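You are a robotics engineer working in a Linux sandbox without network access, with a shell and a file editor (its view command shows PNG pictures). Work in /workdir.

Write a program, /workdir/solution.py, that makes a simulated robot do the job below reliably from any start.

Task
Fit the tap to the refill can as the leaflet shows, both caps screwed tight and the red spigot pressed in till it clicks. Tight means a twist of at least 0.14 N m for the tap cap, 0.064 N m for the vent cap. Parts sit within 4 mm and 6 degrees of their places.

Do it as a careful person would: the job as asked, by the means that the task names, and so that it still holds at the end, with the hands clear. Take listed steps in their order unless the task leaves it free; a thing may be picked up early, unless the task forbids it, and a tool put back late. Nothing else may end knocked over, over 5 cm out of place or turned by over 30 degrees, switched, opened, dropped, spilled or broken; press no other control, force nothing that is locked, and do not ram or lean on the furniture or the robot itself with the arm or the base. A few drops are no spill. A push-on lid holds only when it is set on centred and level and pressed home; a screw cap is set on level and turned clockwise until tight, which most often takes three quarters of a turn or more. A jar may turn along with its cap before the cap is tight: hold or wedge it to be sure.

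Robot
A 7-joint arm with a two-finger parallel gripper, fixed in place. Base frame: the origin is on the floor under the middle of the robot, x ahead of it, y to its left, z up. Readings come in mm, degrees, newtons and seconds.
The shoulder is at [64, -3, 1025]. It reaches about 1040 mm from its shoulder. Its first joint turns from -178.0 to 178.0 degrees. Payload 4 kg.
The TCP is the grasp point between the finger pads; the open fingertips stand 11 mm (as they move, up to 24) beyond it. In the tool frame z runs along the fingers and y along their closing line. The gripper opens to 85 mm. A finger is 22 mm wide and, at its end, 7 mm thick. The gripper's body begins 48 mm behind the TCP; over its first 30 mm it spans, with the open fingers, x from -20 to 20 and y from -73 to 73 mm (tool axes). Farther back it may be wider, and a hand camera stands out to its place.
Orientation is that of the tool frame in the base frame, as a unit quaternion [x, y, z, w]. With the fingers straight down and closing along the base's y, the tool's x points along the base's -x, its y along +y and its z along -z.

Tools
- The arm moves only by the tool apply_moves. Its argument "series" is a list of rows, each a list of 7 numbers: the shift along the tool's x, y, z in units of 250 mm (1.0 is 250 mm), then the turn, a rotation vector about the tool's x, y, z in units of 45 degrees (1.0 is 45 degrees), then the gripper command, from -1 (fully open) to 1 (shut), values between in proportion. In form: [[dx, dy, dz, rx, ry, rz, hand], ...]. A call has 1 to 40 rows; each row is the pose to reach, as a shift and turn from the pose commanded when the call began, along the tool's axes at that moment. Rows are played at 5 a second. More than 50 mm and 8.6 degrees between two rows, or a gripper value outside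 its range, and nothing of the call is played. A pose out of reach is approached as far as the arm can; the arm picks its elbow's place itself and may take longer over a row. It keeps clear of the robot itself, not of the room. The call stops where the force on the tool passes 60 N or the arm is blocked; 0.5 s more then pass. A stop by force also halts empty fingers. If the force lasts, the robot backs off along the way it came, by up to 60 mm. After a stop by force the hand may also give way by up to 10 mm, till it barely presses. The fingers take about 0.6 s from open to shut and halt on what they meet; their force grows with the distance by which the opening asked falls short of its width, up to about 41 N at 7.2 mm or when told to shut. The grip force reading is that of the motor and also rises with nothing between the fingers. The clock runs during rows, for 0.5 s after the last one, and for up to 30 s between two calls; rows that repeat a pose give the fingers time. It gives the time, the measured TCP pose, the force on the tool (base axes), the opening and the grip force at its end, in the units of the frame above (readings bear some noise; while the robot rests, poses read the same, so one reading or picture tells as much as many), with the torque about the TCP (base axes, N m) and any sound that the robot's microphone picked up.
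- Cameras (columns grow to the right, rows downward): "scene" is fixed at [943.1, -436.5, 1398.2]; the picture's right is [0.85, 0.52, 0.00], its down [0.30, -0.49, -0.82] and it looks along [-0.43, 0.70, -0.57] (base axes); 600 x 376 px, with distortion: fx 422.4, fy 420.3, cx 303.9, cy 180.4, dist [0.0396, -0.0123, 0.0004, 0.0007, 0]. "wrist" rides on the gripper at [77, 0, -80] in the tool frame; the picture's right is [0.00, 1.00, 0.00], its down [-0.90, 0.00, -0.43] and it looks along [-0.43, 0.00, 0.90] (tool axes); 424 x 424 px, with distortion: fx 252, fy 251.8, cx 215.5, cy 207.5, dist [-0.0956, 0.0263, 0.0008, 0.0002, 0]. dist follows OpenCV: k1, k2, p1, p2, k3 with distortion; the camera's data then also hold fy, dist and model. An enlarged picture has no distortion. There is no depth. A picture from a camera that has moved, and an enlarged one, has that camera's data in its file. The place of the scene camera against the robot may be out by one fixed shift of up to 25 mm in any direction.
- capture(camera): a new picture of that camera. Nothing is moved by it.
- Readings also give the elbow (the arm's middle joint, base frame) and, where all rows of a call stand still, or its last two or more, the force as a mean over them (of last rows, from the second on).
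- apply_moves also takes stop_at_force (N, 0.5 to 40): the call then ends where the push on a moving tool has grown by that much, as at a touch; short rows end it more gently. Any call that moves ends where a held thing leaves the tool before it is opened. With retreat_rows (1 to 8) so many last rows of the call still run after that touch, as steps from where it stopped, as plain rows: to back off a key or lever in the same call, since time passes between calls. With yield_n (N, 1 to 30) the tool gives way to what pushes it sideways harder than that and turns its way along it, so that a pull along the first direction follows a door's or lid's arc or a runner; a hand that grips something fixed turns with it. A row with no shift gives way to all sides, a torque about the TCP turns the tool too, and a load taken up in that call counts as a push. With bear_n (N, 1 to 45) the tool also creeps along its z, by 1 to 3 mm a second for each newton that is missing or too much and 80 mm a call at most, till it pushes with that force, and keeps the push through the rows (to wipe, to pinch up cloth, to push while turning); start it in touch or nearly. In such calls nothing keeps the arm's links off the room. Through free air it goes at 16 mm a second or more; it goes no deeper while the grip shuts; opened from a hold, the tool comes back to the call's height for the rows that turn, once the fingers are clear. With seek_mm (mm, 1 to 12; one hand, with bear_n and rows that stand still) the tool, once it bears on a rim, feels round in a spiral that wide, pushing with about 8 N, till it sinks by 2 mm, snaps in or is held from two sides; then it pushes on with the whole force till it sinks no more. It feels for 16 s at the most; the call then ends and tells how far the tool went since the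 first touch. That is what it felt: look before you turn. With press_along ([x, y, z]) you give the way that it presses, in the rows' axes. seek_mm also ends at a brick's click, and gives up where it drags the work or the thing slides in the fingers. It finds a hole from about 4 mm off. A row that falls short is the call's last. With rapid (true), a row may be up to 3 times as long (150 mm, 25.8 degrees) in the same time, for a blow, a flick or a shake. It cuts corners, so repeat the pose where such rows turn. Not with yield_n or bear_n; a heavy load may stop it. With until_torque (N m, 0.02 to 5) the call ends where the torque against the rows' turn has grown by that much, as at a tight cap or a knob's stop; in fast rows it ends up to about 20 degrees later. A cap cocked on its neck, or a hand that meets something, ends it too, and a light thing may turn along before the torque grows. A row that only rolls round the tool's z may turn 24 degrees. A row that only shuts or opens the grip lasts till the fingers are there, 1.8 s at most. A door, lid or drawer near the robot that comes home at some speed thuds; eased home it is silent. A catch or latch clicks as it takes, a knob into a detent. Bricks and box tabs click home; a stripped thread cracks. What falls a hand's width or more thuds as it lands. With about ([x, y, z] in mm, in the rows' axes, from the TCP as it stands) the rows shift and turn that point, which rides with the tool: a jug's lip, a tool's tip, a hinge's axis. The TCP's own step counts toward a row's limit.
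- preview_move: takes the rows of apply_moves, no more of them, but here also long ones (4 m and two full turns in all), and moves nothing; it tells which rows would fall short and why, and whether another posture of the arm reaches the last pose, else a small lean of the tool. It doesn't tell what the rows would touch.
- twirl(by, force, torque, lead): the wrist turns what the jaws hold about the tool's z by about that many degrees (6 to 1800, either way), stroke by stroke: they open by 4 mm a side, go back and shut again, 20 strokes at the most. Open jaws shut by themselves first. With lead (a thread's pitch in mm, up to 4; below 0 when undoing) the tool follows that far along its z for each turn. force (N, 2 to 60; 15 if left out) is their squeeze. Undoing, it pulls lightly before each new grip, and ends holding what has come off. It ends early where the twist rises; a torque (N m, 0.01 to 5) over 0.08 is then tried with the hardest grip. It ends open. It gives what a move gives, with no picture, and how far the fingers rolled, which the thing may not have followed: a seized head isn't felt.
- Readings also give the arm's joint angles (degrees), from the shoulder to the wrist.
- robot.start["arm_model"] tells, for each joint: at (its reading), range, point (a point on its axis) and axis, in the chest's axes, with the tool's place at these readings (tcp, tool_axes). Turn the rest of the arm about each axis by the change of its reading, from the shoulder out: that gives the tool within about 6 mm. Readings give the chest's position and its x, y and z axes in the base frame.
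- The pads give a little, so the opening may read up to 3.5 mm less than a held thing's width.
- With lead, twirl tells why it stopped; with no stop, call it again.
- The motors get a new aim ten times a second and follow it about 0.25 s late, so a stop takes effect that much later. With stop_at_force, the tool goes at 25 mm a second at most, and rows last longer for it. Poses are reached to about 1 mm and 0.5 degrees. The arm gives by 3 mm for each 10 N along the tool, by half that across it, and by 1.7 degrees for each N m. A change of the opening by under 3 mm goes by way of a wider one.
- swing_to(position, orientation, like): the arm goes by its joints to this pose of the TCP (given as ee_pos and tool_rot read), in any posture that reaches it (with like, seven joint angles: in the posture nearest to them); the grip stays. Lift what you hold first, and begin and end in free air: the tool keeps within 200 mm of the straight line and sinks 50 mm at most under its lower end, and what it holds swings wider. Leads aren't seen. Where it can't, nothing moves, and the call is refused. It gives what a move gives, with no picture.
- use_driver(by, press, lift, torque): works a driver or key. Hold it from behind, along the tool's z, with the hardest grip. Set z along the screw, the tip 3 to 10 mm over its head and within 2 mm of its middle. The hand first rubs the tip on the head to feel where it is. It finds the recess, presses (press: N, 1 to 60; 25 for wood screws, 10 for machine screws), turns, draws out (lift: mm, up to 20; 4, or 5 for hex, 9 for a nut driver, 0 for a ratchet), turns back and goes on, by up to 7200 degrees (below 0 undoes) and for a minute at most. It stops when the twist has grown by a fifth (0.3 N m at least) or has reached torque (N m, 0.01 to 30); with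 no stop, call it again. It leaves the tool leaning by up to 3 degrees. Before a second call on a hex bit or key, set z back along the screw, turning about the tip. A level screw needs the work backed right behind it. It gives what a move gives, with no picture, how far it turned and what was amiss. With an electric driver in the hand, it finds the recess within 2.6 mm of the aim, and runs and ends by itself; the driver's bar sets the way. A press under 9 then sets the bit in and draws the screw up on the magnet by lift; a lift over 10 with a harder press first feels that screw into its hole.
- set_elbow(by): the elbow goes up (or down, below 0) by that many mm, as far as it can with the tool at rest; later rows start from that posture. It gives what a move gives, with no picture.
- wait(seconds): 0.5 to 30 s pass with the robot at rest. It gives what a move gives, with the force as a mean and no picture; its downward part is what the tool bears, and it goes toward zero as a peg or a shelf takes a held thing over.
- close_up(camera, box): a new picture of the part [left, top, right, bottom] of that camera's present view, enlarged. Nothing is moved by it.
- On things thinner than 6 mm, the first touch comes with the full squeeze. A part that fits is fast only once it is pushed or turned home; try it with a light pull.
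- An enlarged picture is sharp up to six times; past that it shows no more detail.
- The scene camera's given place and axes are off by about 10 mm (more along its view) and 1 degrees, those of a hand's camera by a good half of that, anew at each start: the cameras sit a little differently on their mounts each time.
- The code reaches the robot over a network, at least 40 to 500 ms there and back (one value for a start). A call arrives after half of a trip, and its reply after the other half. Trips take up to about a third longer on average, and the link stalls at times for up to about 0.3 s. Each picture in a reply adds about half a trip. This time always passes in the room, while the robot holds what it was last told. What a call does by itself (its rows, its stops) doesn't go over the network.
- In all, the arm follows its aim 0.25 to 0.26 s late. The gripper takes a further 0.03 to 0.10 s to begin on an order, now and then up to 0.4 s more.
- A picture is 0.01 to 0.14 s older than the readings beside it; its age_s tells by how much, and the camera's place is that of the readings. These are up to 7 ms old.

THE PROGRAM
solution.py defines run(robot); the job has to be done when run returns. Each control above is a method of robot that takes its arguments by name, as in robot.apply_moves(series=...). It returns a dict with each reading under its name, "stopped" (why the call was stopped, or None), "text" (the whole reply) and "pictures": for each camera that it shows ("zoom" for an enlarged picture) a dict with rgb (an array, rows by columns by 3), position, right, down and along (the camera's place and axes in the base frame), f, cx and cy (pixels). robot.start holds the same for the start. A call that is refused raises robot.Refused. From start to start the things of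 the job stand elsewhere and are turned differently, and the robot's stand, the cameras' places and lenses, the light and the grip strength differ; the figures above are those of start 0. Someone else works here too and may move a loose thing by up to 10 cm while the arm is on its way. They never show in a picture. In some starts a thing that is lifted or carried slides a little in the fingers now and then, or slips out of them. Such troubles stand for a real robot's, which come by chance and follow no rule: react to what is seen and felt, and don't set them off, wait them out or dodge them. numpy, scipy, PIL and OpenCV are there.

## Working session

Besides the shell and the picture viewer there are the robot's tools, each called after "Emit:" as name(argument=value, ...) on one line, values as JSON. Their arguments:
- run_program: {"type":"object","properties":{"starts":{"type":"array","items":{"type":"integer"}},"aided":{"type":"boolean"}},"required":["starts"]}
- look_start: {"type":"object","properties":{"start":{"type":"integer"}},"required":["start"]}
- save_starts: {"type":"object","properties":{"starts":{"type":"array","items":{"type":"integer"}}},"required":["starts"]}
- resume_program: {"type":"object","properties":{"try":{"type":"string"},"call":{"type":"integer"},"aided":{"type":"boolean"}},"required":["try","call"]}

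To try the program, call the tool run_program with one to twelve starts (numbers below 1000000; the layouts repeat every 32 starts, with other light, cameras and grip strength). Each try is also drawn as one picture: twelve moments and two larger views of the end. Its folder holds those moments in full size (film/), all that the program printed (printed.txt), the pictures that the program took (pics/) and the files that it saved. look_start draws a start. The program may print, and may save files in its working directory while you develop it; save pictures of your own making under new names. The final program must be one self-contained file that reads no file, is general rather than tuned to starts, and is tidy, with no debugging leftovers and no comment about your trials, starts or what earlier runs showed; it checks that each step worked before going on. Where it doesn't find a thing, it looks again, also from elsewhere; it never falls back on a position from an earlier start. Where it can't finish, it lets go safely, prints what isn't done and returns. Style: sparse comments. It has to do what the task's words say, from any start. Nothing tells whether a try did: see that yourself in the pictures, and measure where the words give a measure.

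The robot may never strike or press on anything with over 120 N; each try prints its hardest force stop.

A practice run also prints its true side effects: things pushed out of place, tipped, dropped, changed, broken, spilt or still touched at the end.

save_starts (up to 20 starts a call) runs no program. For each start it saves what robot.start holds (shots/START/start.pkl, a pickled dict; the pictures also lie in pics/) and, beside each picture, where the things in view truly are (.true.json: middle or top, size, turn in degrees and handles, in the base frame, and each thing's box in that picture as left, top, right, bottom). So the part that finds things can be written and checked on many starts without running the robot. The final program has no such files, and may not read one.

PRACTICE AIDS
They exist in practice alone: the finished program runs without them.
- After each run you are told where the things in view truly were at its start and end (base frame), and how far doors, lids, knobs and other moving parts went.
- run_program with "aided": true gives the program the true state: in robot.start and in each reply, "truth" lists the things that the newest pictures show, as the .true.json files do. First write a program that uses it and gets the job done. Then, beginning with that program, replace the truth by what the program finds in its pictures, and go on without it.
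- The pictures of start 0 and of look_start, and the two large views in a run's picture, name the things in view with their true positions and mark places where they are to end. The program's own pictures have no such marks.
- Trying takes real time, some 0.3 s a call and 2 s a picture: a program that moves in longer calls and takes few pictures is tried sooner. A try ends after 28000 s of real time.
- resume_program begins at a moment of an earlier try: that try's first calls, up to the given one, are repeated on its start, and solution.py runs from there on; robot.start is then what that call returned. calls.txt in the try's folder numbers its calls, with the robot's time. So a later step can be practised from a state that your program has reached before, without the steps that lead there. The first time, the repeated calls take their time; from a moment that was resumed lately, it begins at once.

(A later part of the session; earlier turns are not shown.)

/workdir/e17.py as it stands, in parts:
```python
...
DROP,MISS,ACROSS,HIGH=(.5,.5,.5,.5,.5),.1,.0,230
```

```bash
cd /workdir; for s in 129 131 133 139; do echo "== $s"; t=$(grep "INJECTED DROP" runs/038_start$s/notes.txt | tail -1 | sed 's/^\[\([0-9]*\)\].*/\1/'); grep -c "INJECTED DROP" runs/038_start$s/notes.txt; awk -F'[][]' -v t=$t '$2>=t' runs/038_start$s/notes.txt | grep -v -E "travel|attune|'row 1'" | cut -c1-150 | head -22; done
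```

```text
== 129
3
[694] !! INJECTED DROP spigot [646.   353.65 765.71] 1
[711]   candidate spigot 0.99 [626.21 334.52 751.51]
[724]   recognise spigot [627.37 337.78 754.6 ] tilt 68.1 yaw 43 sup 0.92 ov 0.96 sh 0.97
[724]   holds 0 inf
[762] can [448.8  422.04 739.89] 57.76 sup [0.9, 0.92, 0.97]
[762] make room None
[781]   recognise spigot [627.6  337.74 754.45] tilt 67.9 yaw 42 sup 0.95 ov 0.96 sh 0.97
[781]   holds 0 inf
[818] can [448.74 421.9  739.63] 57.75 sup [0.86, 0.97, 0.98]
[818] make room None
[837]   recognise spigot [627.46 337.76 754.55] tilt 67.8 yaw 43 sup 0.94 ov 0.96 sh 0.97
[837]   holds 0 inf
[874] can [448.73 422.04 739.76] 57.73 sup [0.91, 0.97, 0.99]
[874] make room None
[894]   recognise spigot [627.56 337.85 754.42] tilt 68.0 yaw 43 sup 0.95 ov 0.96 sh 0.97
[894]   holds 0 inf
== 131
1
[98] !! INJECTED DROP strainer [355.9  396.22 941.34] 45
[100] !! ['grip', 'follow']  {'heard': 'thud'}
[117]   candidate strainer 0.64 [532.06 629.05 765.97]
[117]   candidate strainer 0.52 [479.56 431.55 765.97]
[117]   candidate strainer 0.44 [582.06 586.55 775.97]
[134]   recognise strainer [544.44 645.03 803.59] tilt 157.7 yaw 113 sup 0.2 ov 0.69 sh 0.98
[160]   recognise strainer [478.99 432.6  768.52] tilt 1.2 yaw -6 sup 0.18 ov 0.27 sh 0.28
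[180]   recognise strainer [594.97 604.95 773.36] tilt 88.7 yaw -3 sup 0.23 ov 0.57 sh 0.96
[204]   candidate strainer 0.55 [539.56 626.55 765.97]
[204]   candidate strainer 0.5 [479.56 431.55 765.97]
[204]   candidate strainer 0.44 [582.06 586.55 775.97]
[219]   recognise strainer [560.49 637.76 779.52] tilt 1.7 yaw -24 sup 0.19 ov 0.68 sh 0.97
[240]   recognise strainer [474.38 429.44 759.08] tilt 176.8 yaw 171 sup 0.21 ov 0.32 sh 0.32
[258]   recognise strainer [584.98 609.66 820.07] tilt 76.0 yaw 20 sup 0.23 ov 0.7 sh 0.97
[296]   candidate strainer 0.54 [ 624.56 -120.95  765.97]
[296]   candidate strainer 0.49 [479.56 431.55 765.97]
[296]   candidate strainer 0.36 [134.56 674.05 765.97]
[311]   recognise strainer [ 607.73 -138.17  732.64] tilt 154.1 yaw -14 sup 0.37 ov 0.61 sh 0.99
[338]   recognise strainer [125.67 664.44 781.13] tilt 170.7 yaw -167 sup 0.46 ov 0.53 sh 0.67
[380]   candidate strainer 0.51 [477.06 431.55 765.97]
[380]   candidate strainer 0.4 [277.06 554.05 765.97]
[380]   candidate strainer 0.4 [134.56 674.05 765.97]
== 133
2
[700] !! INJECTED DROP vent cap [639.33 318.28 869.55] 44
[702] !! ['grip', 'follow']  {'heard': 'thud'}
[719]   candidate vent cap 0.83 [646.68 313.6  753.71]
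[719]   candidate vent cap 0.62 [626.68 -38.9  763.71]
[719]   candidate vent cap 0.59 [244.18 616.1  763.71]
[736]   recognise vent cap [647.72 315.67 751.39] tilt 88.2 yaw -173 sup 0.85 ov 0.72 sh 1.0
[736]   holds 0 inf
[754] can [391.4  338.59 739.93] -4.63 sup [0.84, 0.98, 0.89]
[754] make room None
[779]   recognise vent cap [647.55 316.   752.06] tilt 88.0 yaw -47 sup 1.0 ov 0.72 sh 0.99
[779]   holds 0 inf
[794] can [391.42 338.73 739.38] -4.62 sup [0.91, 0.98, 0.76]
[794] make room None
[817]   recognise vent cap [647.64 315.94 751.82] tilt 88.0 yaw -47 sup 0.96 ov 0.71 sh 0.99
[817]   holds 0 inf
[832] can [391.36 338.72 739.72] -4.61 sup [0.84, 0.99, 0.91]
[832] make room None
[853]   recognise vent cap [647.73 315.74 752.55] tilt 88.5 yaw 42 sup 0.98 ov 0.68 sh 0.97
[853]   holds 0 inf
== 139
2
[533] !! INJECTED DROP spigot [657.57 248.48 799.95] 35
[551]   candidate spigot 0.99 [616.3  205.71 769.8 ]
[567]   recognise spigot [617.35 205.49 764.92] tilt 68.7 yaw 48 sup 0.96 ov 0.96 sh 0.97
[567]   holds 0 inf
[607] can [353.62 515.75 739.89] 28.37 sup [0.89, 0.93, 0.85]
[607] make room None
[629]   recognise spigot [617.49 205.43 765.  ] tilt 68.5 yaw 47 sup 0.95 ov 0.96 sh 0.97
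[629]   holds 0 inf
[671] can [353.67 515.89 739.91] 28.38 sup [0.93, 0.94, 0.89]
[671] make room None
[692]   recognise spigot [617.34 205.32 764.97] tilt 68.5 yaw -132 sup 0.94 ov 0.96 sh 0.97
[692]   holds 0 inf
[733] can [353.74 515.75 740.16] 28.34 sup [0.84, 0.95, 0.84]
[733] make room None
[755]   recognise spigot [617.39 205.29 764.83] tilt 68.7 yaw 48 sup 0.93 ov 0.95 sh 0.97
[755]   holds 0 inf
```

```bash
cd /workdir && ./build.sh && wc -l src/*.py && cat src/20_models.py
```

```text
    45 src/05_dev.py
   399 src/10_vision.py
    75 src/15_hand.py
   112 src/20_models.py
   286 src/30_arm.py
   123 src/40_eyes.py
   300 src/50_find.py
   540 src/60_job.py
   292 src/70_fit.py
    22 src/90_run.py
  2194 total


# ---------------------------------------------------------------- the things, in mm, each standing on its origin

def both_ways(leans):
    return [side * lean for lean in leans for side in ((1, -1) if lean % 180 else (1,))]


SLIGHT, STEEP, UPTURNED = (0, 7, 14, 21, 28, 36), (45, 54, 63, 72, 81, 90), (99, 108, 117, 126, 135, 144, 162, 180)
Grip = collections.namedtuple("Grip", "body pinch lowest leans spins cost", defaults=(range(0, 360, 15), 0))


class Part(Model):
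    """A part to be fitted, with its place on the can and the ways to grip it.

    It is lined up `lift` over where it is set, and counts as set within `slack` of that. `period` is the
    turn after which it looks the same (0: any), `crown` what shows of it once fitted, `leeway` how far
    the pads keep from the bodies that they don't grip, and `ends` whether it can be pinched end to end.
    """

    def __init__(self, name, colour, bodies, rims, seat, lift, slack, grips, squeeze=8, period=0, leeway=1,
                 ends=True, hole=None, crown=None):
        super().__init__(colour, bodies, rims, hole)
        self.name, self.seat, self.grips, self.crown = name, Pose(seat), grips, crown or self
        self.squeeze, self.period, self.leeway, self.ends = squeeze, period, leeway, ends
        self.lift, self.slack, self.height = lift, slack, self.points[:, 2].max()

    def hold(self, grip, spin, lean):
        """That grip's hold, or None where a finger would meet another body of the part."""
        body = self.solids[grip.body]
        width = np.ptp(body.points @ turn(Z, spin) @ X)
        hold = grasp(grip.pinch, grip.lowest, width, spin, lean) if grip.pinch else nip(grip.lowest, width, spin, lean)
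        pads = hold(box(np.linspace(-11, 11, 5), (-width / 2, width / 2), tip(width) - np.arange(0, 45, 5)))
        return hold if all(s is body or s.gap(pads).min() > self.leeway for s in self.solids) else None

    def holds(self):
        every = [(self.hold(grip, spin, lean), grip.cost)
                 for grip in self.grips for lean in both_ways(grip.leans) for spin in grip.spins]
        for z, y in itertools.product(circle(1, 0, n=24), (Z, -Z) if self.ends else ()):
            every.append((Hold(self.middle - (tip(self.height) - 4) * z, np.array([np.cross(y, z), y, z]).T, self.height), 6))
        return {hold: cost for hold, cost in every if hold}

    def resting(self, R, point):
        """The pose, so turned, in which it lies on a level surface with its middle over the point."""
        pose = Pose(point - R @ self.middle, R)
        return pose.shifted(Z * (point[2] - pose(self.points)[:, 2].min()))

    def lying_tilt(self):
        return min(range(76, 91), key=lambda tilt: self.resting(turn(Y, tilt), 0 * Z)(self.middle)[2])

    def ways_to_lay(self, hold):
        """The turns, upright or lying, in which a table under the part leaves room for the hand."""
        across = np.cross(Z, hold.axis) if 20 < hold.lean < 160 else hold.R[:, 1] * [1, 1, 0]
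        return [R for R in (turn(across, tilt) for tilt in both_ways((0, self.lying_tilt)))
                if ((self.resting(R, 0 * Z) @ hold)(hand_points(hold.width))[:, 2] - margins(hold.width)).min() > -0.5]


class Cap(Part):
    """A screw cap: set on, it stands `thread` over its seat; it is tight from a twist of `tight`."""
    PITCH = 5.0

    def __init__(self, *arguments, thread, tight, **options):
        super().__init__(*arguments, **options)
        self.thread, self.tight = thread, tight


VENT_X, CAN_TOP, NECK_TOP, VENT_TOP = 95.0, 145.0, 167.0, 161.0

# The can's origin is under its big neck, x runs to its handle, and the label faces -y.
CAN = Model("yellow",
            [rounded(box((-29.8, 109.6), (-42.6, 42.6), (16, CAN_TOP - 15)), 15.1),
             lathe((23.6, CAN_TOP), (23.6, NECK_TOP)),
             lathe((8.4, CAN_TOP), (8.4, VENT_TOP), x=VENT_X),
             rounded([(125, 0, 41.5), (151, 0, 41.5), (160.4, 0, 51), (160.4, 0, 116), (151, 0, 125.7), (125, 0, 125.7)], 8.7)],
            [circle(23.6, NECK_TOP), circle(19.4, NECK_TOP), circle(8.4, VENT_TOP, VENT_X), circle(4.7, VENT_TOP, VENT_X)])
NECKS, HANDLE = CAN.solids[1:3], CAN.solids[3]
HANDLE_HOLDS = [Pose((156, 0, 0)) @ grasp(121, 100, 17, spin, lean) for lean in both_ways(SLIGHT + STEEP) for spin in (90, 270)]

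FLANGE = Model("white", [lathe((23.4, 36.2), (23.4, 37.7)), lathe((16.6, 37.7), (16.6, 41))],
               [circle(23.4, 37.7), circle(16.6, 41), circle(13.7, 41)], hole=circle(13.7, 41))
STRAINER = Part("strainer", "white", [lathe((13.5, 0), (17.5, 4), (18, 36.2)), *(s.points for s in FLANGE.solids)],
                FLANGE.rims, (0, 0, 131.5), 46, 15, [Grip(1, 37, 33, SLIGHT + STEEP), Grip(0, 12, 6, UPTURNED)],
                squeeze=5, crown=FLANGE)
RING = Part("sealing ring", "black", [lathe((23.2, 0), (23.2, 4))], [circle(17.4, 4)],
            (0, 0, 169.3), 12, 16,
            [Grip(0, 3.5, -1.5, SLIGHT), Grip(0, 3.5, 0.7, (0, 4), cost=2), Grip(0, None, 0.6, (10, 18, 26, 36, 45, 54), cost=4)],
            squeeze=5, ends=False, hole=circle(17.4, 4))
CAP = Cap("tap cap", "blue",
          [lathe((27.9, 0), (28.6, 1.3), (28.6, 22.2), (28.3, 24.3)), lathe((13.4, 24), (13.4, 50)),
           lathe((6.3, 12.5), (5.4, 34.3)) @ turn(X, 90).T + 37.4 * Z],
          [circle(8.8, 50), circle(13.4, 50)], (0, 0, 152.8), 20, 2.5, [Grip(0, 15, 5, SLIGHT + STEEP + UPTURNED)],
          period=360, leeway=3, ends=False, thread=10.45, tight=0.14)
HEAD = Model("red", [lathe((12.4, 23.3), (12.4, 26)), rounded(box((-15.3, 15.3), (-1.4, 1.4), (28.6, 39.8)), 2.2)])
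SPIGOT = Part("spigot", "red", [lathe((6.7, 0), (8.3, 2.8), (8.3, 23.3)), *(s.points for s in HEAD.solids)], [],
              (0, 0, CAP.seat.p[2] + 26.5), 18, 5,
              [Grip(2, 36, 27.5, SLIGHT, (90, 270)), Grip(0, 11, 9, (90, 103, 116, 129), cost=3),
               *(Grip(2, 35, 26, SLIGHT + STEEP, (off, 180 + off), 3 + abs(off) / 8) for off in both_ways((0, 10, 20, 30)))],
              squeeze=45, period=180, crown=HEAD)
VENT = Cap("vent cap", "white", [lathe((12.5, 0), (12.5, 15.4), (11, 17))], [], (VENT_X, 0, 147.3), 16, 2.5,
           [Grip(0, 11, 3, SLIGHT + STEEP), Grip(0, 4.5, 0, UPTURNED)], thread=6, tight=0.064)
PARTS = (STRAINER, RING, CAP, SPIGOT, VENT)

BOARD_TOP, HOLDER = 10.0, np.array([45.0, 6.0, 0])
BOARD = Model("wood", [box((-85, 85), (-100, 100), (0, BOARD_TOP)), lathe((21, 10), (21, 24)) + [-42, -60, 0],
                       lathe((14, 10), (14, 36)) + HOLDER])

# The leaflet's x runs along its foot and y up its slope; the wedge takes in its stand.
LEAFLET_WIDTH, LEAFLET_DEPTH = 420, 200
LEAFLET = Model("white", [[(side * (LEAFLET_WIDTH / 2 + 3), y, z) for side in (1, -1)
                           for y, z in ((-2, 2), (312, 2), (312, -25), (98, -172))]])
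```

```bash
cd /workdir && cat src/60_job.py
```

```text
# ---------------------------------------------------------------- finding and handling the parts

class Bench:
    """Keeps track of the things on the table, and carries parts."""
    SWEEP = [(-55, 520, (0.1, 0), -80, 0), (-35, 470, (0.35, 0.35), -60, 50), (-15, 520, (0.1, 0), -10, 0),
             (5, 480, (0.2, -0.4), 40, 40), (30, 500, (0.05, 0), 90, 0), (0, 430, (0.55, 0), 130, 60),
             (-30, 540, (0, -0.1), 100, 20)]
    ON_TABLE = UPRIGHT[[0, 1, 3]]

    def __init__(self, robot):
        self.robot, self.room = robot, Room()
        self.arm = Arm(robot, self.room)
        self.eyes = Eyes(robot, self.arm, self.room)
        self.guesses, self.last_seen, self.fitted = {}, {}, {}
        self.spots, self.failed_picks = [], []
        self.home = self.taken_from = self.arm.pose

    @property
    def can(self):
        return self.room.things[CAN]

    def set_can(self, pose):
        self.room.things[CAN] = pose
        self.room.things.update({part: pose @ place for part, place in self.fitted.items()})

    def set_fitted(self, part, pose):
        self.fitted[part] = self.can.inv() @ pose
        self.room.things[part] = pose

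    def sweep(self, bearing):
        return [self.eyes.overview(bearing + aside, *rest) for aside, *rest in self.SWEEP]

    def survey(self):
        """Calibrates the hand camera and maps the table."""
        rough = guess_can([View(self.robot.start["pictures"]["scene"])])
        bearings = ([] if rough is None else [heading(rough - self.arm.shoulder)]) + [0, 60, -60, 115, -115]
        for bearing in bearings:
            views = self.sweep(bearing)
            mount, points = calibrate(views)
            if mount:
                self.eyes.mount = mount
                for view in views:
                    view.pose = view.given @ mount
                can = find_can(views)
                if can:
                    break
        else:
            raise Trouble("the can was not found")
        room = self.room
        self.set_can(can)
        room.table = can.p[2]
        leaflet = find_leaflet(points, can, views)
        if leaflet:
            room.things[LEAFLET] = leaflet
        plan = Plan(views, room)
        board = plan.board()
        if board:
            room.things[BOARD] = board
        for part in PARTS:
            self.expect(part, plan.candidates(part))
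        blue = plan.clutter("blue")
        blue = blue[np.linalg.norm(blue - self.last_seen.get(CAP, can.p), axis=1) > 120]
        clutter = np.vstack([plan.clutter("green"), blue])
        clutter = clutter[room.gap(clutter[:, None], table=False) > 30]
        room.clutter = cKDTree(clutter) if len(clutter) else None
        self.spots = plan.spots()
        room.edge = near_edge(self.spots, self.arm.shoulder)
        self.measure_can()

    def expect(self, part, points):
        self.guesses[part] = points
        if points:
            self.room.things[part] = Pose([*points[0][:2], max(self.room.table + 5, points[0][2] - 36)])
            self.last_seen[part] = points[0]

    def bare(self, views):
        """Blinds the pictures where fitted parts hide the can."""
        for view, part in itertools.product(views, self.fitted):
            view.blind |= grown(part.crown.mask(self.room.things[part], view), 2 * view.scale(self.can.p + CAN_TOP * Z))
        return views

    def measure_can(self):
        for attempt in range(4):
            if attempt:
                self.set_can(find_can(self.views_round(self.can((40, 0, 100)))) or self.can)
            views = self.bare(self.eyes.look(self.can((40, 0, 140)), 125, 3, distance=300, subject=CAN))
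            can = self.eyes.attune(CAN, refine(CAN, self.can, views, UPRIGHT), views)
            can = fit(CAN, Pose(can.p, turn(Z, can.yaw)), views, FINE, UPRIGHT)
            mark(views, CAN, can)  # DEV
            note("can", can.p, round(can.yaw, 2), "sup", [round(support(CAN, can, [v]), 2) for v in views])  # DEV
            if views and min(support(CAN, can, [view]) for view in views) > 0.55:
                self.set_can(can)
                self.room.table = can.p[2]
                return
        raise Trouble("the can was not found")

    def views_round(self, point):
        return self.eyes.look(point, None, 3, distance=400, elevations=(60, 70, 80), subject=CAN)

    def views_by_can(self):
        """Wide pictures of the table on each side of the can."""
        sides = self.can([(-105, 0, 0), (40, 120, 0), (215, 0, 0), (40, -120, 0)])
        return [view for side in sides for view in self.eyes.look(side, None, 1, distance=380, elevations=(60, 70, 80))]

    def study(self, part, point, before):
        """Close pictures of a place, and the part's pose in them or None; a part at their edge is looked at anew."""
        for _ in range(3):
            views = self.eyes.look(point, part.radius + 30, 3, subject=part, before=before)
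            pose = views and recognise(part, point, views, self.room)
            if not pose or np.linalg.norm(pose(part.middle) - point) > 90:
                break
            middle = np.maximum(pose(part.middle), [-np.inf, -np.inf, self.room.table + part.height / 3])
            if np.linalg.norm(middle - point) < 26 and self.room.admits(part, pose):
                return views, self.eyes.attune(part, pose, views)
            point, before = middle, views
        return views, None

    def locate(self, part):
        """The part's pose; it is looked for ever wider where it is not at its last place."""
        last = self.last_seen.get(part, self.can.p)
        bearing = heading(self.can.p - self.arm.shoulder)
        searches = [None, lambda: self.views_round(last), self.views_by_can,
                    *(functools.partial(self.sweep, bearing + aside) for aside in (0, -25, 35))]
        wide, tried = [], []
        for search in searches:
            if search:
                wide = wide[-7:] + search()
                self.expect(part, Plan(wide, self.room).candidates(part) if wide else [])
            for point in self.guesses[part]:
                visits = [views for place, views in tried if np.linalg.norm(place - point) < 25]
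                if len(visits) < 2:
                    views, pose = self.study(part, point, sum(visits, []))
                    tried.append((point, views))
                    if pose:
                        self.expect(part, [pose(part.middle)])
                        self.room.things[part] = pose
                        return pose
        raise Trouble(f"the {part.name} was not found")

    def examine(self, part, pose):
        """The place of a part on the can, measured from three sides, or None where it isn't there."""
        model = part.crown
        views = self.eyes.look(pose(model.middle), model.radius + 16, 3, distance=210, elevations=(45, 55, 65), subject=part)

        def merit(p):
            return support(model, p, views) + share(model, p, views)

        best = max((fit(model, pose, views, stages + FINE) for stages in ([], [(4, True), (3, True), (2, True)])), key=merit)
        if support(model, best, views) < 0.6:
            best = max([best] + [refine(model, pose.shifted(Z * up), views) for up in (0, 6, 12)], key=merit)
        mark(views, model, best)  # DEV
        note("examine", part.name, self.can.local(best.p), "tilt", round(best.tilt, 1), "yaw", round(wrap(best.yaw - self.can.yaw), 1), round(support(model, best, views), 2), round(share(model, best, views), 2))  # DEV
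        self.fitted.pop(part, None)
        if shows(model, best, views, 0.72):
            best = self.eyes.attune(model, best, views)
        else:
            best = self.study(part, pose(part.middle), views)[1]
        if not best:
            return None
        self.expect(part, [best(part.middle)])
        if 1.8 < np.linalg.norm((self.can.local(best.p) - part.seat.p)[:2]) < 40:
            self.measure_can()
        if best.tilt > 25 or np.linalg.norm((self.can.local(best.p) - part.seat.p)[:2]) > 9:
            return None
        self.set_fitted(part, best)
        return self.fitted[part]

    def clearance(self, tool, width, without, back):
        """The hand's distance from the room there and on its way in; -inf where it is out of reach."""
        poses = [tool.shifted(back * t) for t in (0, 0.3, 0.6, 1)]
        if not (self.arm.reaches(poses[0]) and self.arm.reaches(poses[-1])):
            return -np.inf
        points = np.vstack([tool(hand_points(width))] + [pose(hand_points(width + SPARE)) for pose in poses])
        return (self.room.gap(points[:, None], without) - np.tile(margins(width), 5)).min()

    def pick_cost(self, part, pose, hold):
        """How awkward that hold is on the table; inf where the hand cannot be there."""
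        tool = pose @ hold
        gap = self.clearance(tool, hold.width, [part, STRAINER, *NECKS] if part in self.fitted else [part], -tool.axis * 50)
        if tool.axis[2] > -0.3 or gap < -0.5:
            return np.inf
        failed = sum(np.linalg.norm(q.p - tool.p) < 25 and abs(q.R[:, 1] @ tool.R[:, 1]) > 0.85 for q in self.failed_picks)
        return (180 - tool.tilt) / 14 + max(0, 6 - gap) ** 2 / 8 + self.arm.strain(tool) + 5 * failed

    def seat_cost(self, part, hold, seat):
        """How awkward it is to hold the part at that place on the can; inf where the hand cannot be there."""
        tool = self.can @ seat @ hold
        gap = self.clearance(tool, hold.width, [part, STRAINER, RING, *NECKS], Z * 50)
        if gap < 1.5:
            return np.inf
        return hold.lean / 14 + max(0, 15 - gap) / 5 + self.arm.strain(tool)

    def best_seat(self, part, hold, seats):
        """The least cost, and its seat, among seats that each have a cost of their own."""
        def cost(seat):
            total = seats[seat] + self.seat_cost(part, hold, seat)
            if total < np.inf and isinstance(part, Cap):
                total += 2 * (self.seat_cost(part, hold, spun(seat, [-60])[0]) == np.inf)
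            return total

        return min(((cost(seat), seat) for seat in seats), key=lambda pair: pair[0])

    def choose_hold(self, part, pose, seats):
        """The best hold that leads to a seat, else the one that suits laying the part down anew; and which it is."""
        options = [(extra + self.pick_cost(part, pose, hold), hold) for hold, extra in part.holds.items()
                   if (pose.R @ hold.axis)[2] < -0.3]
        options = sorted((pair for pair in options if pair[0] < np.inf), key=lambda pair: pair[0] + pair[1].lean / 14)
        best = np.inf, None
        for cost, hold in options[:80]:
            if cost + hold.lean / 14 < best[0] and hold.lean <= 90:
                total = cost + self.best_seat(part, hold, seats)[0]
                best = (total, hold) if total < best[0] else best
        note("  holds", len(options), round(best[0], 1))  # DEV
        if best[1]:
            return best[1], True

        def outlook(pair):
            return pair[0] + min([angle(R[2], Z) / 9 for R in part.ways_to_lay(pair[1])], default=25)

        return min(options, key=outlook, default=(0, None))[1], False

    def pick(self, part, pose, hold):
        """Takes the part up; tells whether that worked."""
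        arm, tool = self.arm, pose @ hold
        depth = (tool.local(pose(part.points))[:, 2]).min()
        back = tool.shifted(-tool.axis * (tip(hold.width) - depth + 14))
        rise = 45 if part in self.fitted or part is SPIGOT and pose.tilt < 30 else 18
        model = part.crown if self.fitted.pop(part, None) else part
        note("pick", part.name, "lean", round(hold.lean), "w", hold.width, "tool lean", round(180 - tool.tilt), "roll", round(arm.roll(tool)))  # DEV
        arm.preset(hold.width + SPARE)
        if not (arm.travel(back) and arm.settle(back)):
            return False
        view = self.eyes.snap(pose(model.middle), model.radius + 14)
        seen = fit(model, pose, [view], FINE, SLIDE[:2])
        mark([view], model, seen)  # DEV
        note("  hover", seen.p - pose.p, round(support(model, seen, [view]), 2), round(share(model, seen, [view]), 2))  # DEV
        if not shows(model, seen, [view]) or np.linalg.norm(seen.p - pose.p) > 2.5:
            return False
        if arm.line(tool, step=8, stop_at_force=5) or np.linalg.norm(arm.pose.p - tool.p) < 2.5:
            arm.grip(hold.width - part.squeeze)
            note("  gripped", arm.width, arm.reply["gripper_force"], arm.force)  # DEV
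            if part is SPIGOT and 6 < arm.width < 11 and hold.lean <= 90 and abs(hold.R[2, 1]) < 0.5:
                # A slanting wing rolls up flat between the pads.
                pose, hold = pose @ Pose(R=turn(Z, wrap(heading(hold.R[:, 1]) - 90, 180))), Hold(hold.p, hold.R, 8)
            if arm.holds() and -11 < arm.width - hold.width < 6:
                arm.load, self.taken_from = (part, arm.pose.inv() @ pose), arm.pose
                del self.room.things[part]
                if arm.line(arm.aim.shifted(Z * rise), step=9, stop_at_force=9) or not arm.holds():
                    return True
                self.room.things[part], arm.load = pose, None
            arm.grip(hold.width + SPARE)
        self.failed_picks.append(tool)
        arm.line(back, step=15)
        return False

    def inspect(self):
        """Measures how the part sits in the fingers; tells whether it is still there."""
        arm = self.arm
        part, held = arm.load
        if not arm.holds():
            return False
        view = self.eyes.snap(arm.pose(held(part.middle)), part.radius + 14, at_load=True)
        before = view.tool @ held

        def merit(p):
            off_centre = max(0, abs(view.tool.local(p(part.middle))[1]) - 2.2)
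            slid = np.linalg.norm(p(part.middle) - before(part.middle)) + angle(p.axis, before.axis) / 4
            return support(part, p, [view], inner=True) - 0.15 * off_centre - 0.03 * max(0, slid - 2)

        pose = fit(part, before, [view], FINE, anchor=0.5)
        pinch, centre, across = view.tool(Z * (tip(arm.width) - 6)), before, view.tool.R[:, 1]
        down = unit(across * across[2] - Z + 1e-3 * view.tool.axis)
        for _ in range(3):
            if merit(pose) > 0.8:
                break
            starts = [centre.turned(turn(across, swing), pinch).shifted(down * slide)
                      for swing in (0, -12, 12, -25, 25) for slide in (0, -5, 5, 10)]
            starts += spun(centre, (-40, -20, 20, 40) if part.period else ())
            tries = [pose] + [refine(part, start, [view]) for start in starts]
            centre = pose = max(tries, key=lambda p: merit(p) + 0.5 * overlap(part, p, [view]))
            if pose is tries[0]:
                break
        now = view.tool.inv() @ pose
        mark([view], part, pose)  # DEV
        note("  in hand", now(part.middle) - held(part.middle), Rot.from_matrix(now.R @ held.R.T).as_rotvec(degrees=True), round(support(part, pose, [view]), 2), round(support(part, pose, [view], True), 2), round(share(part, pose, [view]), 2), arm.width)  # DEV
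        if shows(part, pose, [view]):
            arm.load = part, now
        return True

    def sight(self, model):
        """The can's pose by one picture, from where the hand is, of the can or of its tap cap; or None."""
        pose = self.room.things[model]
        if model is CAN:
            views = self.bare([self.eyes.snap()])
            seen = refine(CAN, pose, views, self.ON_TABLE)
        else:
            views = [self.eyes.snap(pose(model.middle), model.radius + 15)]
            seen = fit(model, pose, views, [(3, False)] + FINE, SLIDE[:2])
        mark(views, model, seen)  # DEV
        note("  target", seen.p - pose.p, round(seen.yaw - pose.yaw, 2), round(support(model, seen, views), 2), round(share(model, seen, views), 2))  # DEV
        if not shows(model, seen, views):
            return None
        return seen if model is CAN else self.can.shifted(seen.p - pose.p)

    def carry(self, goal):
        """Takes the held part to the tool's goal; in case it falls, low and away from the table's edge and other parts."""
        arm = self.arm
        others = [self.last_seen[part][:2] for part in PARTS if part in self.room.things and part not in self.fitted]

        def risk(poses):
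            path = np.array([pose(arm.load[1].p) for pose in poses])
            brink = np.exp(np.minimum(self.room.beyond(path), 150) / 70)
            lengths = np.linalg.norm(np.diff(path, axis=0), axis=1)
            over = sum(ramp(np.linalg.norm(path[:, :2] - other, axis=1), 65, 35) for other in others)
            return lengths @ ((path[:, 2] - self.room.table + 30) * (0.3 + brink) + 120 * over)[1:]

        start, end = arm.carried.p, goal(arm.load[1].p)
        aside = np.cross(Z, unit(end - start))
        vias = [*end + circle(160, 0, n=12), *((start + end) / 2 + aside * by for by in (-90, -50, 50, 90))]
        vias = [end, *(via for via in vias if self.room.beyond(via) < 25
                       and np.linalg.norm((via - start)[:2]) < np.linalg.norm((end - start)[:2]) + 120)]
        ways = [poses for poses in (arm.low_route(goal, via) for via in vias) if poses]
        note("carry", len(vias), [(len(w), round(risk(w) / 1000)) for w in ways])  # DEV
        arm.follow(min(ways, key=risk) if ways else arm.lowest_route(goal))

    def hover(self, part, seats):
        """Brings the held part over its seat, lined up by sight; gives that seat, or None."""
        arm, seat, measured = self.arm, None, False
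        for _ in range(10):
            if seat is None or self.seat_cost(part, arm.hold, seat) == np.inf:
                cost, seat = self.best_seat(part, arm.hold, seats)
                if cost == np.inf:
                    return None
            goal = (self.can @ seat @ arm.hold).shifted(Z * part.lift)
            if np.linalg.norm(goal.p[:2] - arm.aim.p[:2]) > 25 or turn_between(goal, arm.aim) > 18:
                self.carry(goal)
            if not (arm.holds() and arm.settle(goal) and self.inspect()):
                return None
            seen = self.sight(CAP if part is SPIGOT else CAN)
            moved = np.linalg.norm(seen(seat.p) - self.can(seat.p)) if seen else np.inf
            if moved > 4 and not measured or 6 < moved < np.inf:
                self.measure_can()
                measured, seat = True, None
                continue
            if part is SPIGOT and moved < 1.5:
                self.set_can(seen)
            error = (self.can @ seat).inv() @ arm.carried
            if np.linalg.norm(error.p[:2]) < 1.6 and error.tilt < 2.5:
                return seat
        return None

    def lower(self, pose, force=4, beyond=3):
        """Lets the held part down to that pose; tells whether it touched."""
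        arm = self.arm
        goal = Pose(pose.p - arm.aim.R @ arm.load[1].p, arm.aim.R)
        arm.line(Pose([*goal.p[:2], arm.aim.p[2] - 2], goal.R))
        near = goal.shifted(Z * min(3, arm.aim.p[2] - goal.p[2]))
        free = arm.play(between(arm.aim, near, 2.5) + between(near, goal.shifted(-beyond * Z), 0.6), stop_at_force=force)
        note("  lowered", (pose.inv() @ arm.carried).p, round((pose.inv() @ arm.carried).tilt, 1), arm.force, free)  # DEV
        return not free

    def press(self, force, **options):
        arm = self.arm
        arm.play([arm.aim] * 6, bear_n=force, press_along=(-Z @ arm.aim.R).tolist(), **options)
        note("  press", force, options, self.can.local(arm.carried.p), arm.force, arm.heard, arm.reply["text"][:400] if options else "")  # DEV

    def deliver(self, part, seats):
        """Sets the held part on one of its seats, feeling for the way in where it meets a rim; gives that seat, or None."""
        def short():
            return self.can.local(arm.carried.p)[2] - seat.p[2] > part.slack

        arm = self.arm
        for _ in range(3):
            seat = self.hover(part, seats)
            if not seat:
                break
            self.lower(self.can @ seat, beyond=3 if part is RING else 5)
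            if arm.holds() and short() and part is not RING:
                self.press(4, seek_mm=4)
            if not (arm.holds() and short()):
                return seat
            arm.rise(12)
        return None

    def release(self, rise=30):
        arm = self.arm
        part, pose = arm.load[0], arm.carried
        self.expect(part, [pose(part.middle)])
        self.room.things[part] = pose
        arm.grip(min(arm.width + SPARE + 1, 85))
        arm.load = None
        arm.rise(rise)

    def free_spots(self, part, near):
        """Level places, apart from each other, with room for the part; the near, roomy and easily reached first."""
        rated, spots, rim = [], [], circle(part.radius + 3, 0, n=12)
        for spot in self.spots:
            spot = np.r_[spot[:2], self.room.table]
            if BOARD in self.room.things and (BOARD.solids[0].gap(self.room.things[BOARD].local(spot + rim + 5 * Z)) < 0).all():
                spot[2] += BOARD_TOP
            gap, reach = self.room.gap(spot + rim + 14 * Z, table=False), np.linalg.norm((spot - self.arm.shoulder)[:2])
            if gap > 10:
                rated.append((max(abs(reach - 560), 40) + np.linalg.norm((spot - near)[:2]) / 2 + max(0, 45 - gap) * 2
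                              + max(0, self.room.beyond(spot) + 40), spot))
        for _, spot in sorted(rated, key=lambda pair: pair[0]):
            if len(spots) < 24 and all(np.linalg.norm(spot - other) > 35 for other in spots):
                spots.append(spot)
        return spots

    def next_holds(self, part, R, seats):
        """The holds that are wanted on a part that is laid down so turned, where its heading matters."""
        if abs(R[2, 2]) < 0.35:
            hold = min(part.holds, key=lambda h: (R @ h.axis)[2] + abs(h.lean - 54) / 20 + 3 * abs(h.R[:, 1] @ R[2]))
            return [hold, flipped(hold)]
        if part is CAP and R[2, 2] > 0.9 and 0 < len(seats) < 6:
            return [min((h for h in part.holds if h.lean < 40), key=lambda h: self.best_seat(part, h, seats)[0])]
        return []

    def rests(self, seats):
        """Poses in which the held part can be laid on the table, the most upright first."""
        part, hold = self.arm.load[0], self.arm.hold
        spots = self.free_spots(part, self.arm.carried.p)
        ways = [(self.taken_from @ self.arm.load[1]).R, *part.ways_to_lay(hold)]
        for R in sorted(ways, key=lambda R: 0 if R[2, 2] > 0.9999 else 1 if abs(R[2, 2]) < 0.35 else 2):
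            wanted, options = self.next_holds(part, R, seats), []
            for spot, yaw in itertools.product(spots, range(0, 360, 30)):
                pose = part.resting(turn(Z, yaw) @ R, spot)
                cost = self.pick_cost(part, pose, hold)
                if cost < np.inf and wanted:
                    cost += min(20, *(self.pick_cost(part, pose, h) for h in wanted))
                options.append((cost + len(options) / 60, pose))
            yield from (pose for cost, pose in sorted(options, key=lambda pair: pair[0])[:24:12] if cost < np.inf)

    def put_down(self, seats=()):
        """Lays the held part on the table, else where it came from."""
        arm = self.arm
        part = arm.load[0]
        for pose in itertools.chain(self.rests(seats), [self.taken_from @ arm.load[1]]):
            note("put down", pose.p, round(pose.tilt), "tool lean", round(180 - (pose @ arm.hold).tilt))  # DEV
            self.carry((pose @ arm.hold).shifted(Z * 25))
            if not self.inspect():
                return self.lost()
            if arm.settle((pose @ arm.hold).shifted(Z * 25)):
                if self.lower(pose, force=3, beyond=5):
                    break
                arm.rise(28)
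        self.release(part.height + 15)

    def slides(self):
        """Curves along which the can follows its handle, stays on the table and meets nothing; the shortest first."""
        room, can = self.room, self.can
        foot = box((-30, 110), (-43, 43), [0])
        body = np.vstack([box(np.linspace(-42, 122, 16), np.linspace(-56, 56, 11), (8, 25, 140)), HANDLE.points[::6]])
        table = ConvexHull(np.vstack([self.spots, can(foot)])[:, :2]).equations
        least = min(room.gap(can(body), [CAN, *self.fitted], table=False) - 4, 8)
        for by, swing in sorted(itertools.product(both_ways((0, 40, 80, 120, 160)), both_ways((0, 15, 30, 45, 65))),
                                key=lambda way: abs(way[0]) + 2 * abs(way[1]))[1:]:
            step = Pose((by / 12, 0, 0)).turned(turn(Z, swing / 12), 20 * X)
            path = list(itertools.accumulate([step] * 12, Pose.__matmul__, initial=can))
            if ((path[-1](foot)[:, :2] @ table[:, :2].T + table[:, 2]).max() < 30
                    and room.gap(np.array([q(body) for q in path]), [CAN, *self.fitted], table=False).min() > least):
                yield path

    def plan_slide(self, part, pose):
        """The tool's poses that slide the can till the part can be taken and the necks are in reach; or None."""
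        def at(can, measure):
            self.set_can(can)
            return measure()

        def handle_gaps():
            return [self.clearance(self.can @ hold, 17, [HANDLE], Z * 50) for hold in HANDLE_HOLDS]

        def part_holds():
            return [hold for hold in holds if self.pick_cost(part, pose, hold) < np.inf]

        def necks_free():
            return all(any(self.seat_cost(later, hold, later.seat) < 6 for hold in later.holds if hold.lean < 25)
                       for later in (CAP, SPIGOT, VENT) if later not in self.fitted)

        can, holds, plan = self.can, [hold for hold in part.holds if (pose.R @ hold.axis)[2] < -0.3], None
        holds = at(can.shifted(-500 * Z), part_holds)[::2]
        self.set_can(can)
        for path in list(self.slides()):
            gaps = np.min([at(q, handle_gaps) for q in path[::6]], axis=0)
            if gaps.max() > 1 and len(part_holds()) > len(holds) // 20 and necks_free():
                plan = [q @ HANDLE_HOLDS[(gaps > 1).argmax()] for q in path]
                break
        self.set_can(can)
        return plan

    def make_room(self, part, pose):
        """Slides the can by its handle away from a part that lies too near it."""
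        arm = self.arm
        self.measure_can()
        plan = self.plan_slide(part, pose)
        note("make room", plan and (plan[-1].p - plan[0].p, round(turn_between(plan[0], plan[-1])), round(180 - plan[0].tilt)))  # DEV
        arm.preset(17 + SPARE)
        if plan and arm.settle(plan[0].shifted(Z * 50)) and self.sight(CAN):
            if arm.line(plan[0], step=8, stop_at_force=5):
                arm.grip(0)
                if arm.holds():
                    arm.play([q for a, b in itertools.pairwise(plan) for q in between(a, b, 4)], stop_at_force=20)
                    self.set_can(arm.pose @ plan[0].inv() @ self.can)
                    note("  slid", arm.pose.p - plan[-1].p, arm.force, arm.width, self.can.p, round(self.can.yaw, 1))  # DEV
                arm.grip(17 + SPARE)
            arm.rise(50)
            self.measure_can()

    def lost(self):
        """Notes that the part has left the fingers."""
        arm = self.arm
        part = arm.load[0]
        self.guesses[part], self.last_seen[part] = [], np.r_[arm.carried.p[:2], self.room.table + 40]
        arm.load = None
        arm.preset(60)

    def fetch(self, part, seats, fussy=False):
        """Finds the part and sets it on one of its seats, which it gives; if fussy, on one of the best."""
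        arm, misses, relaid = self.arm, 0, 0
        for _ in range(10):
            pose = self.room.things[part] if part in self.fitted else self.locate(part)
            if not part.period:
                pose = Pose(pose.p, turn(Z, heading(pose.axis)) @ turn(Y, pose.tilt))
            offered = {seat: cost for seat, cost in seats.items() if cost < 4 or relaid or not fussy}
            hold, direct = self.choose_hold(part, pose, offered)
            if hold is None:
                misses += 1
                if misses > 3:
                    raise Trouble(f"the {part.name} lies where the hand cannot take it")
                if part not in self.fitted:
                    self.make_room(part, pose)
            elif self.pick(part, pose, hold):
                seat = self.inspect() and direct and self.deliver(part, offered)
                if seat:
                    return seat
                relaid += arm.holds() and pose.tilt < 45
                self.put_down(offered) if arm.holds() else self.lost()
        raise Trouble(f"the {part.name} could not be brought to the can")
```

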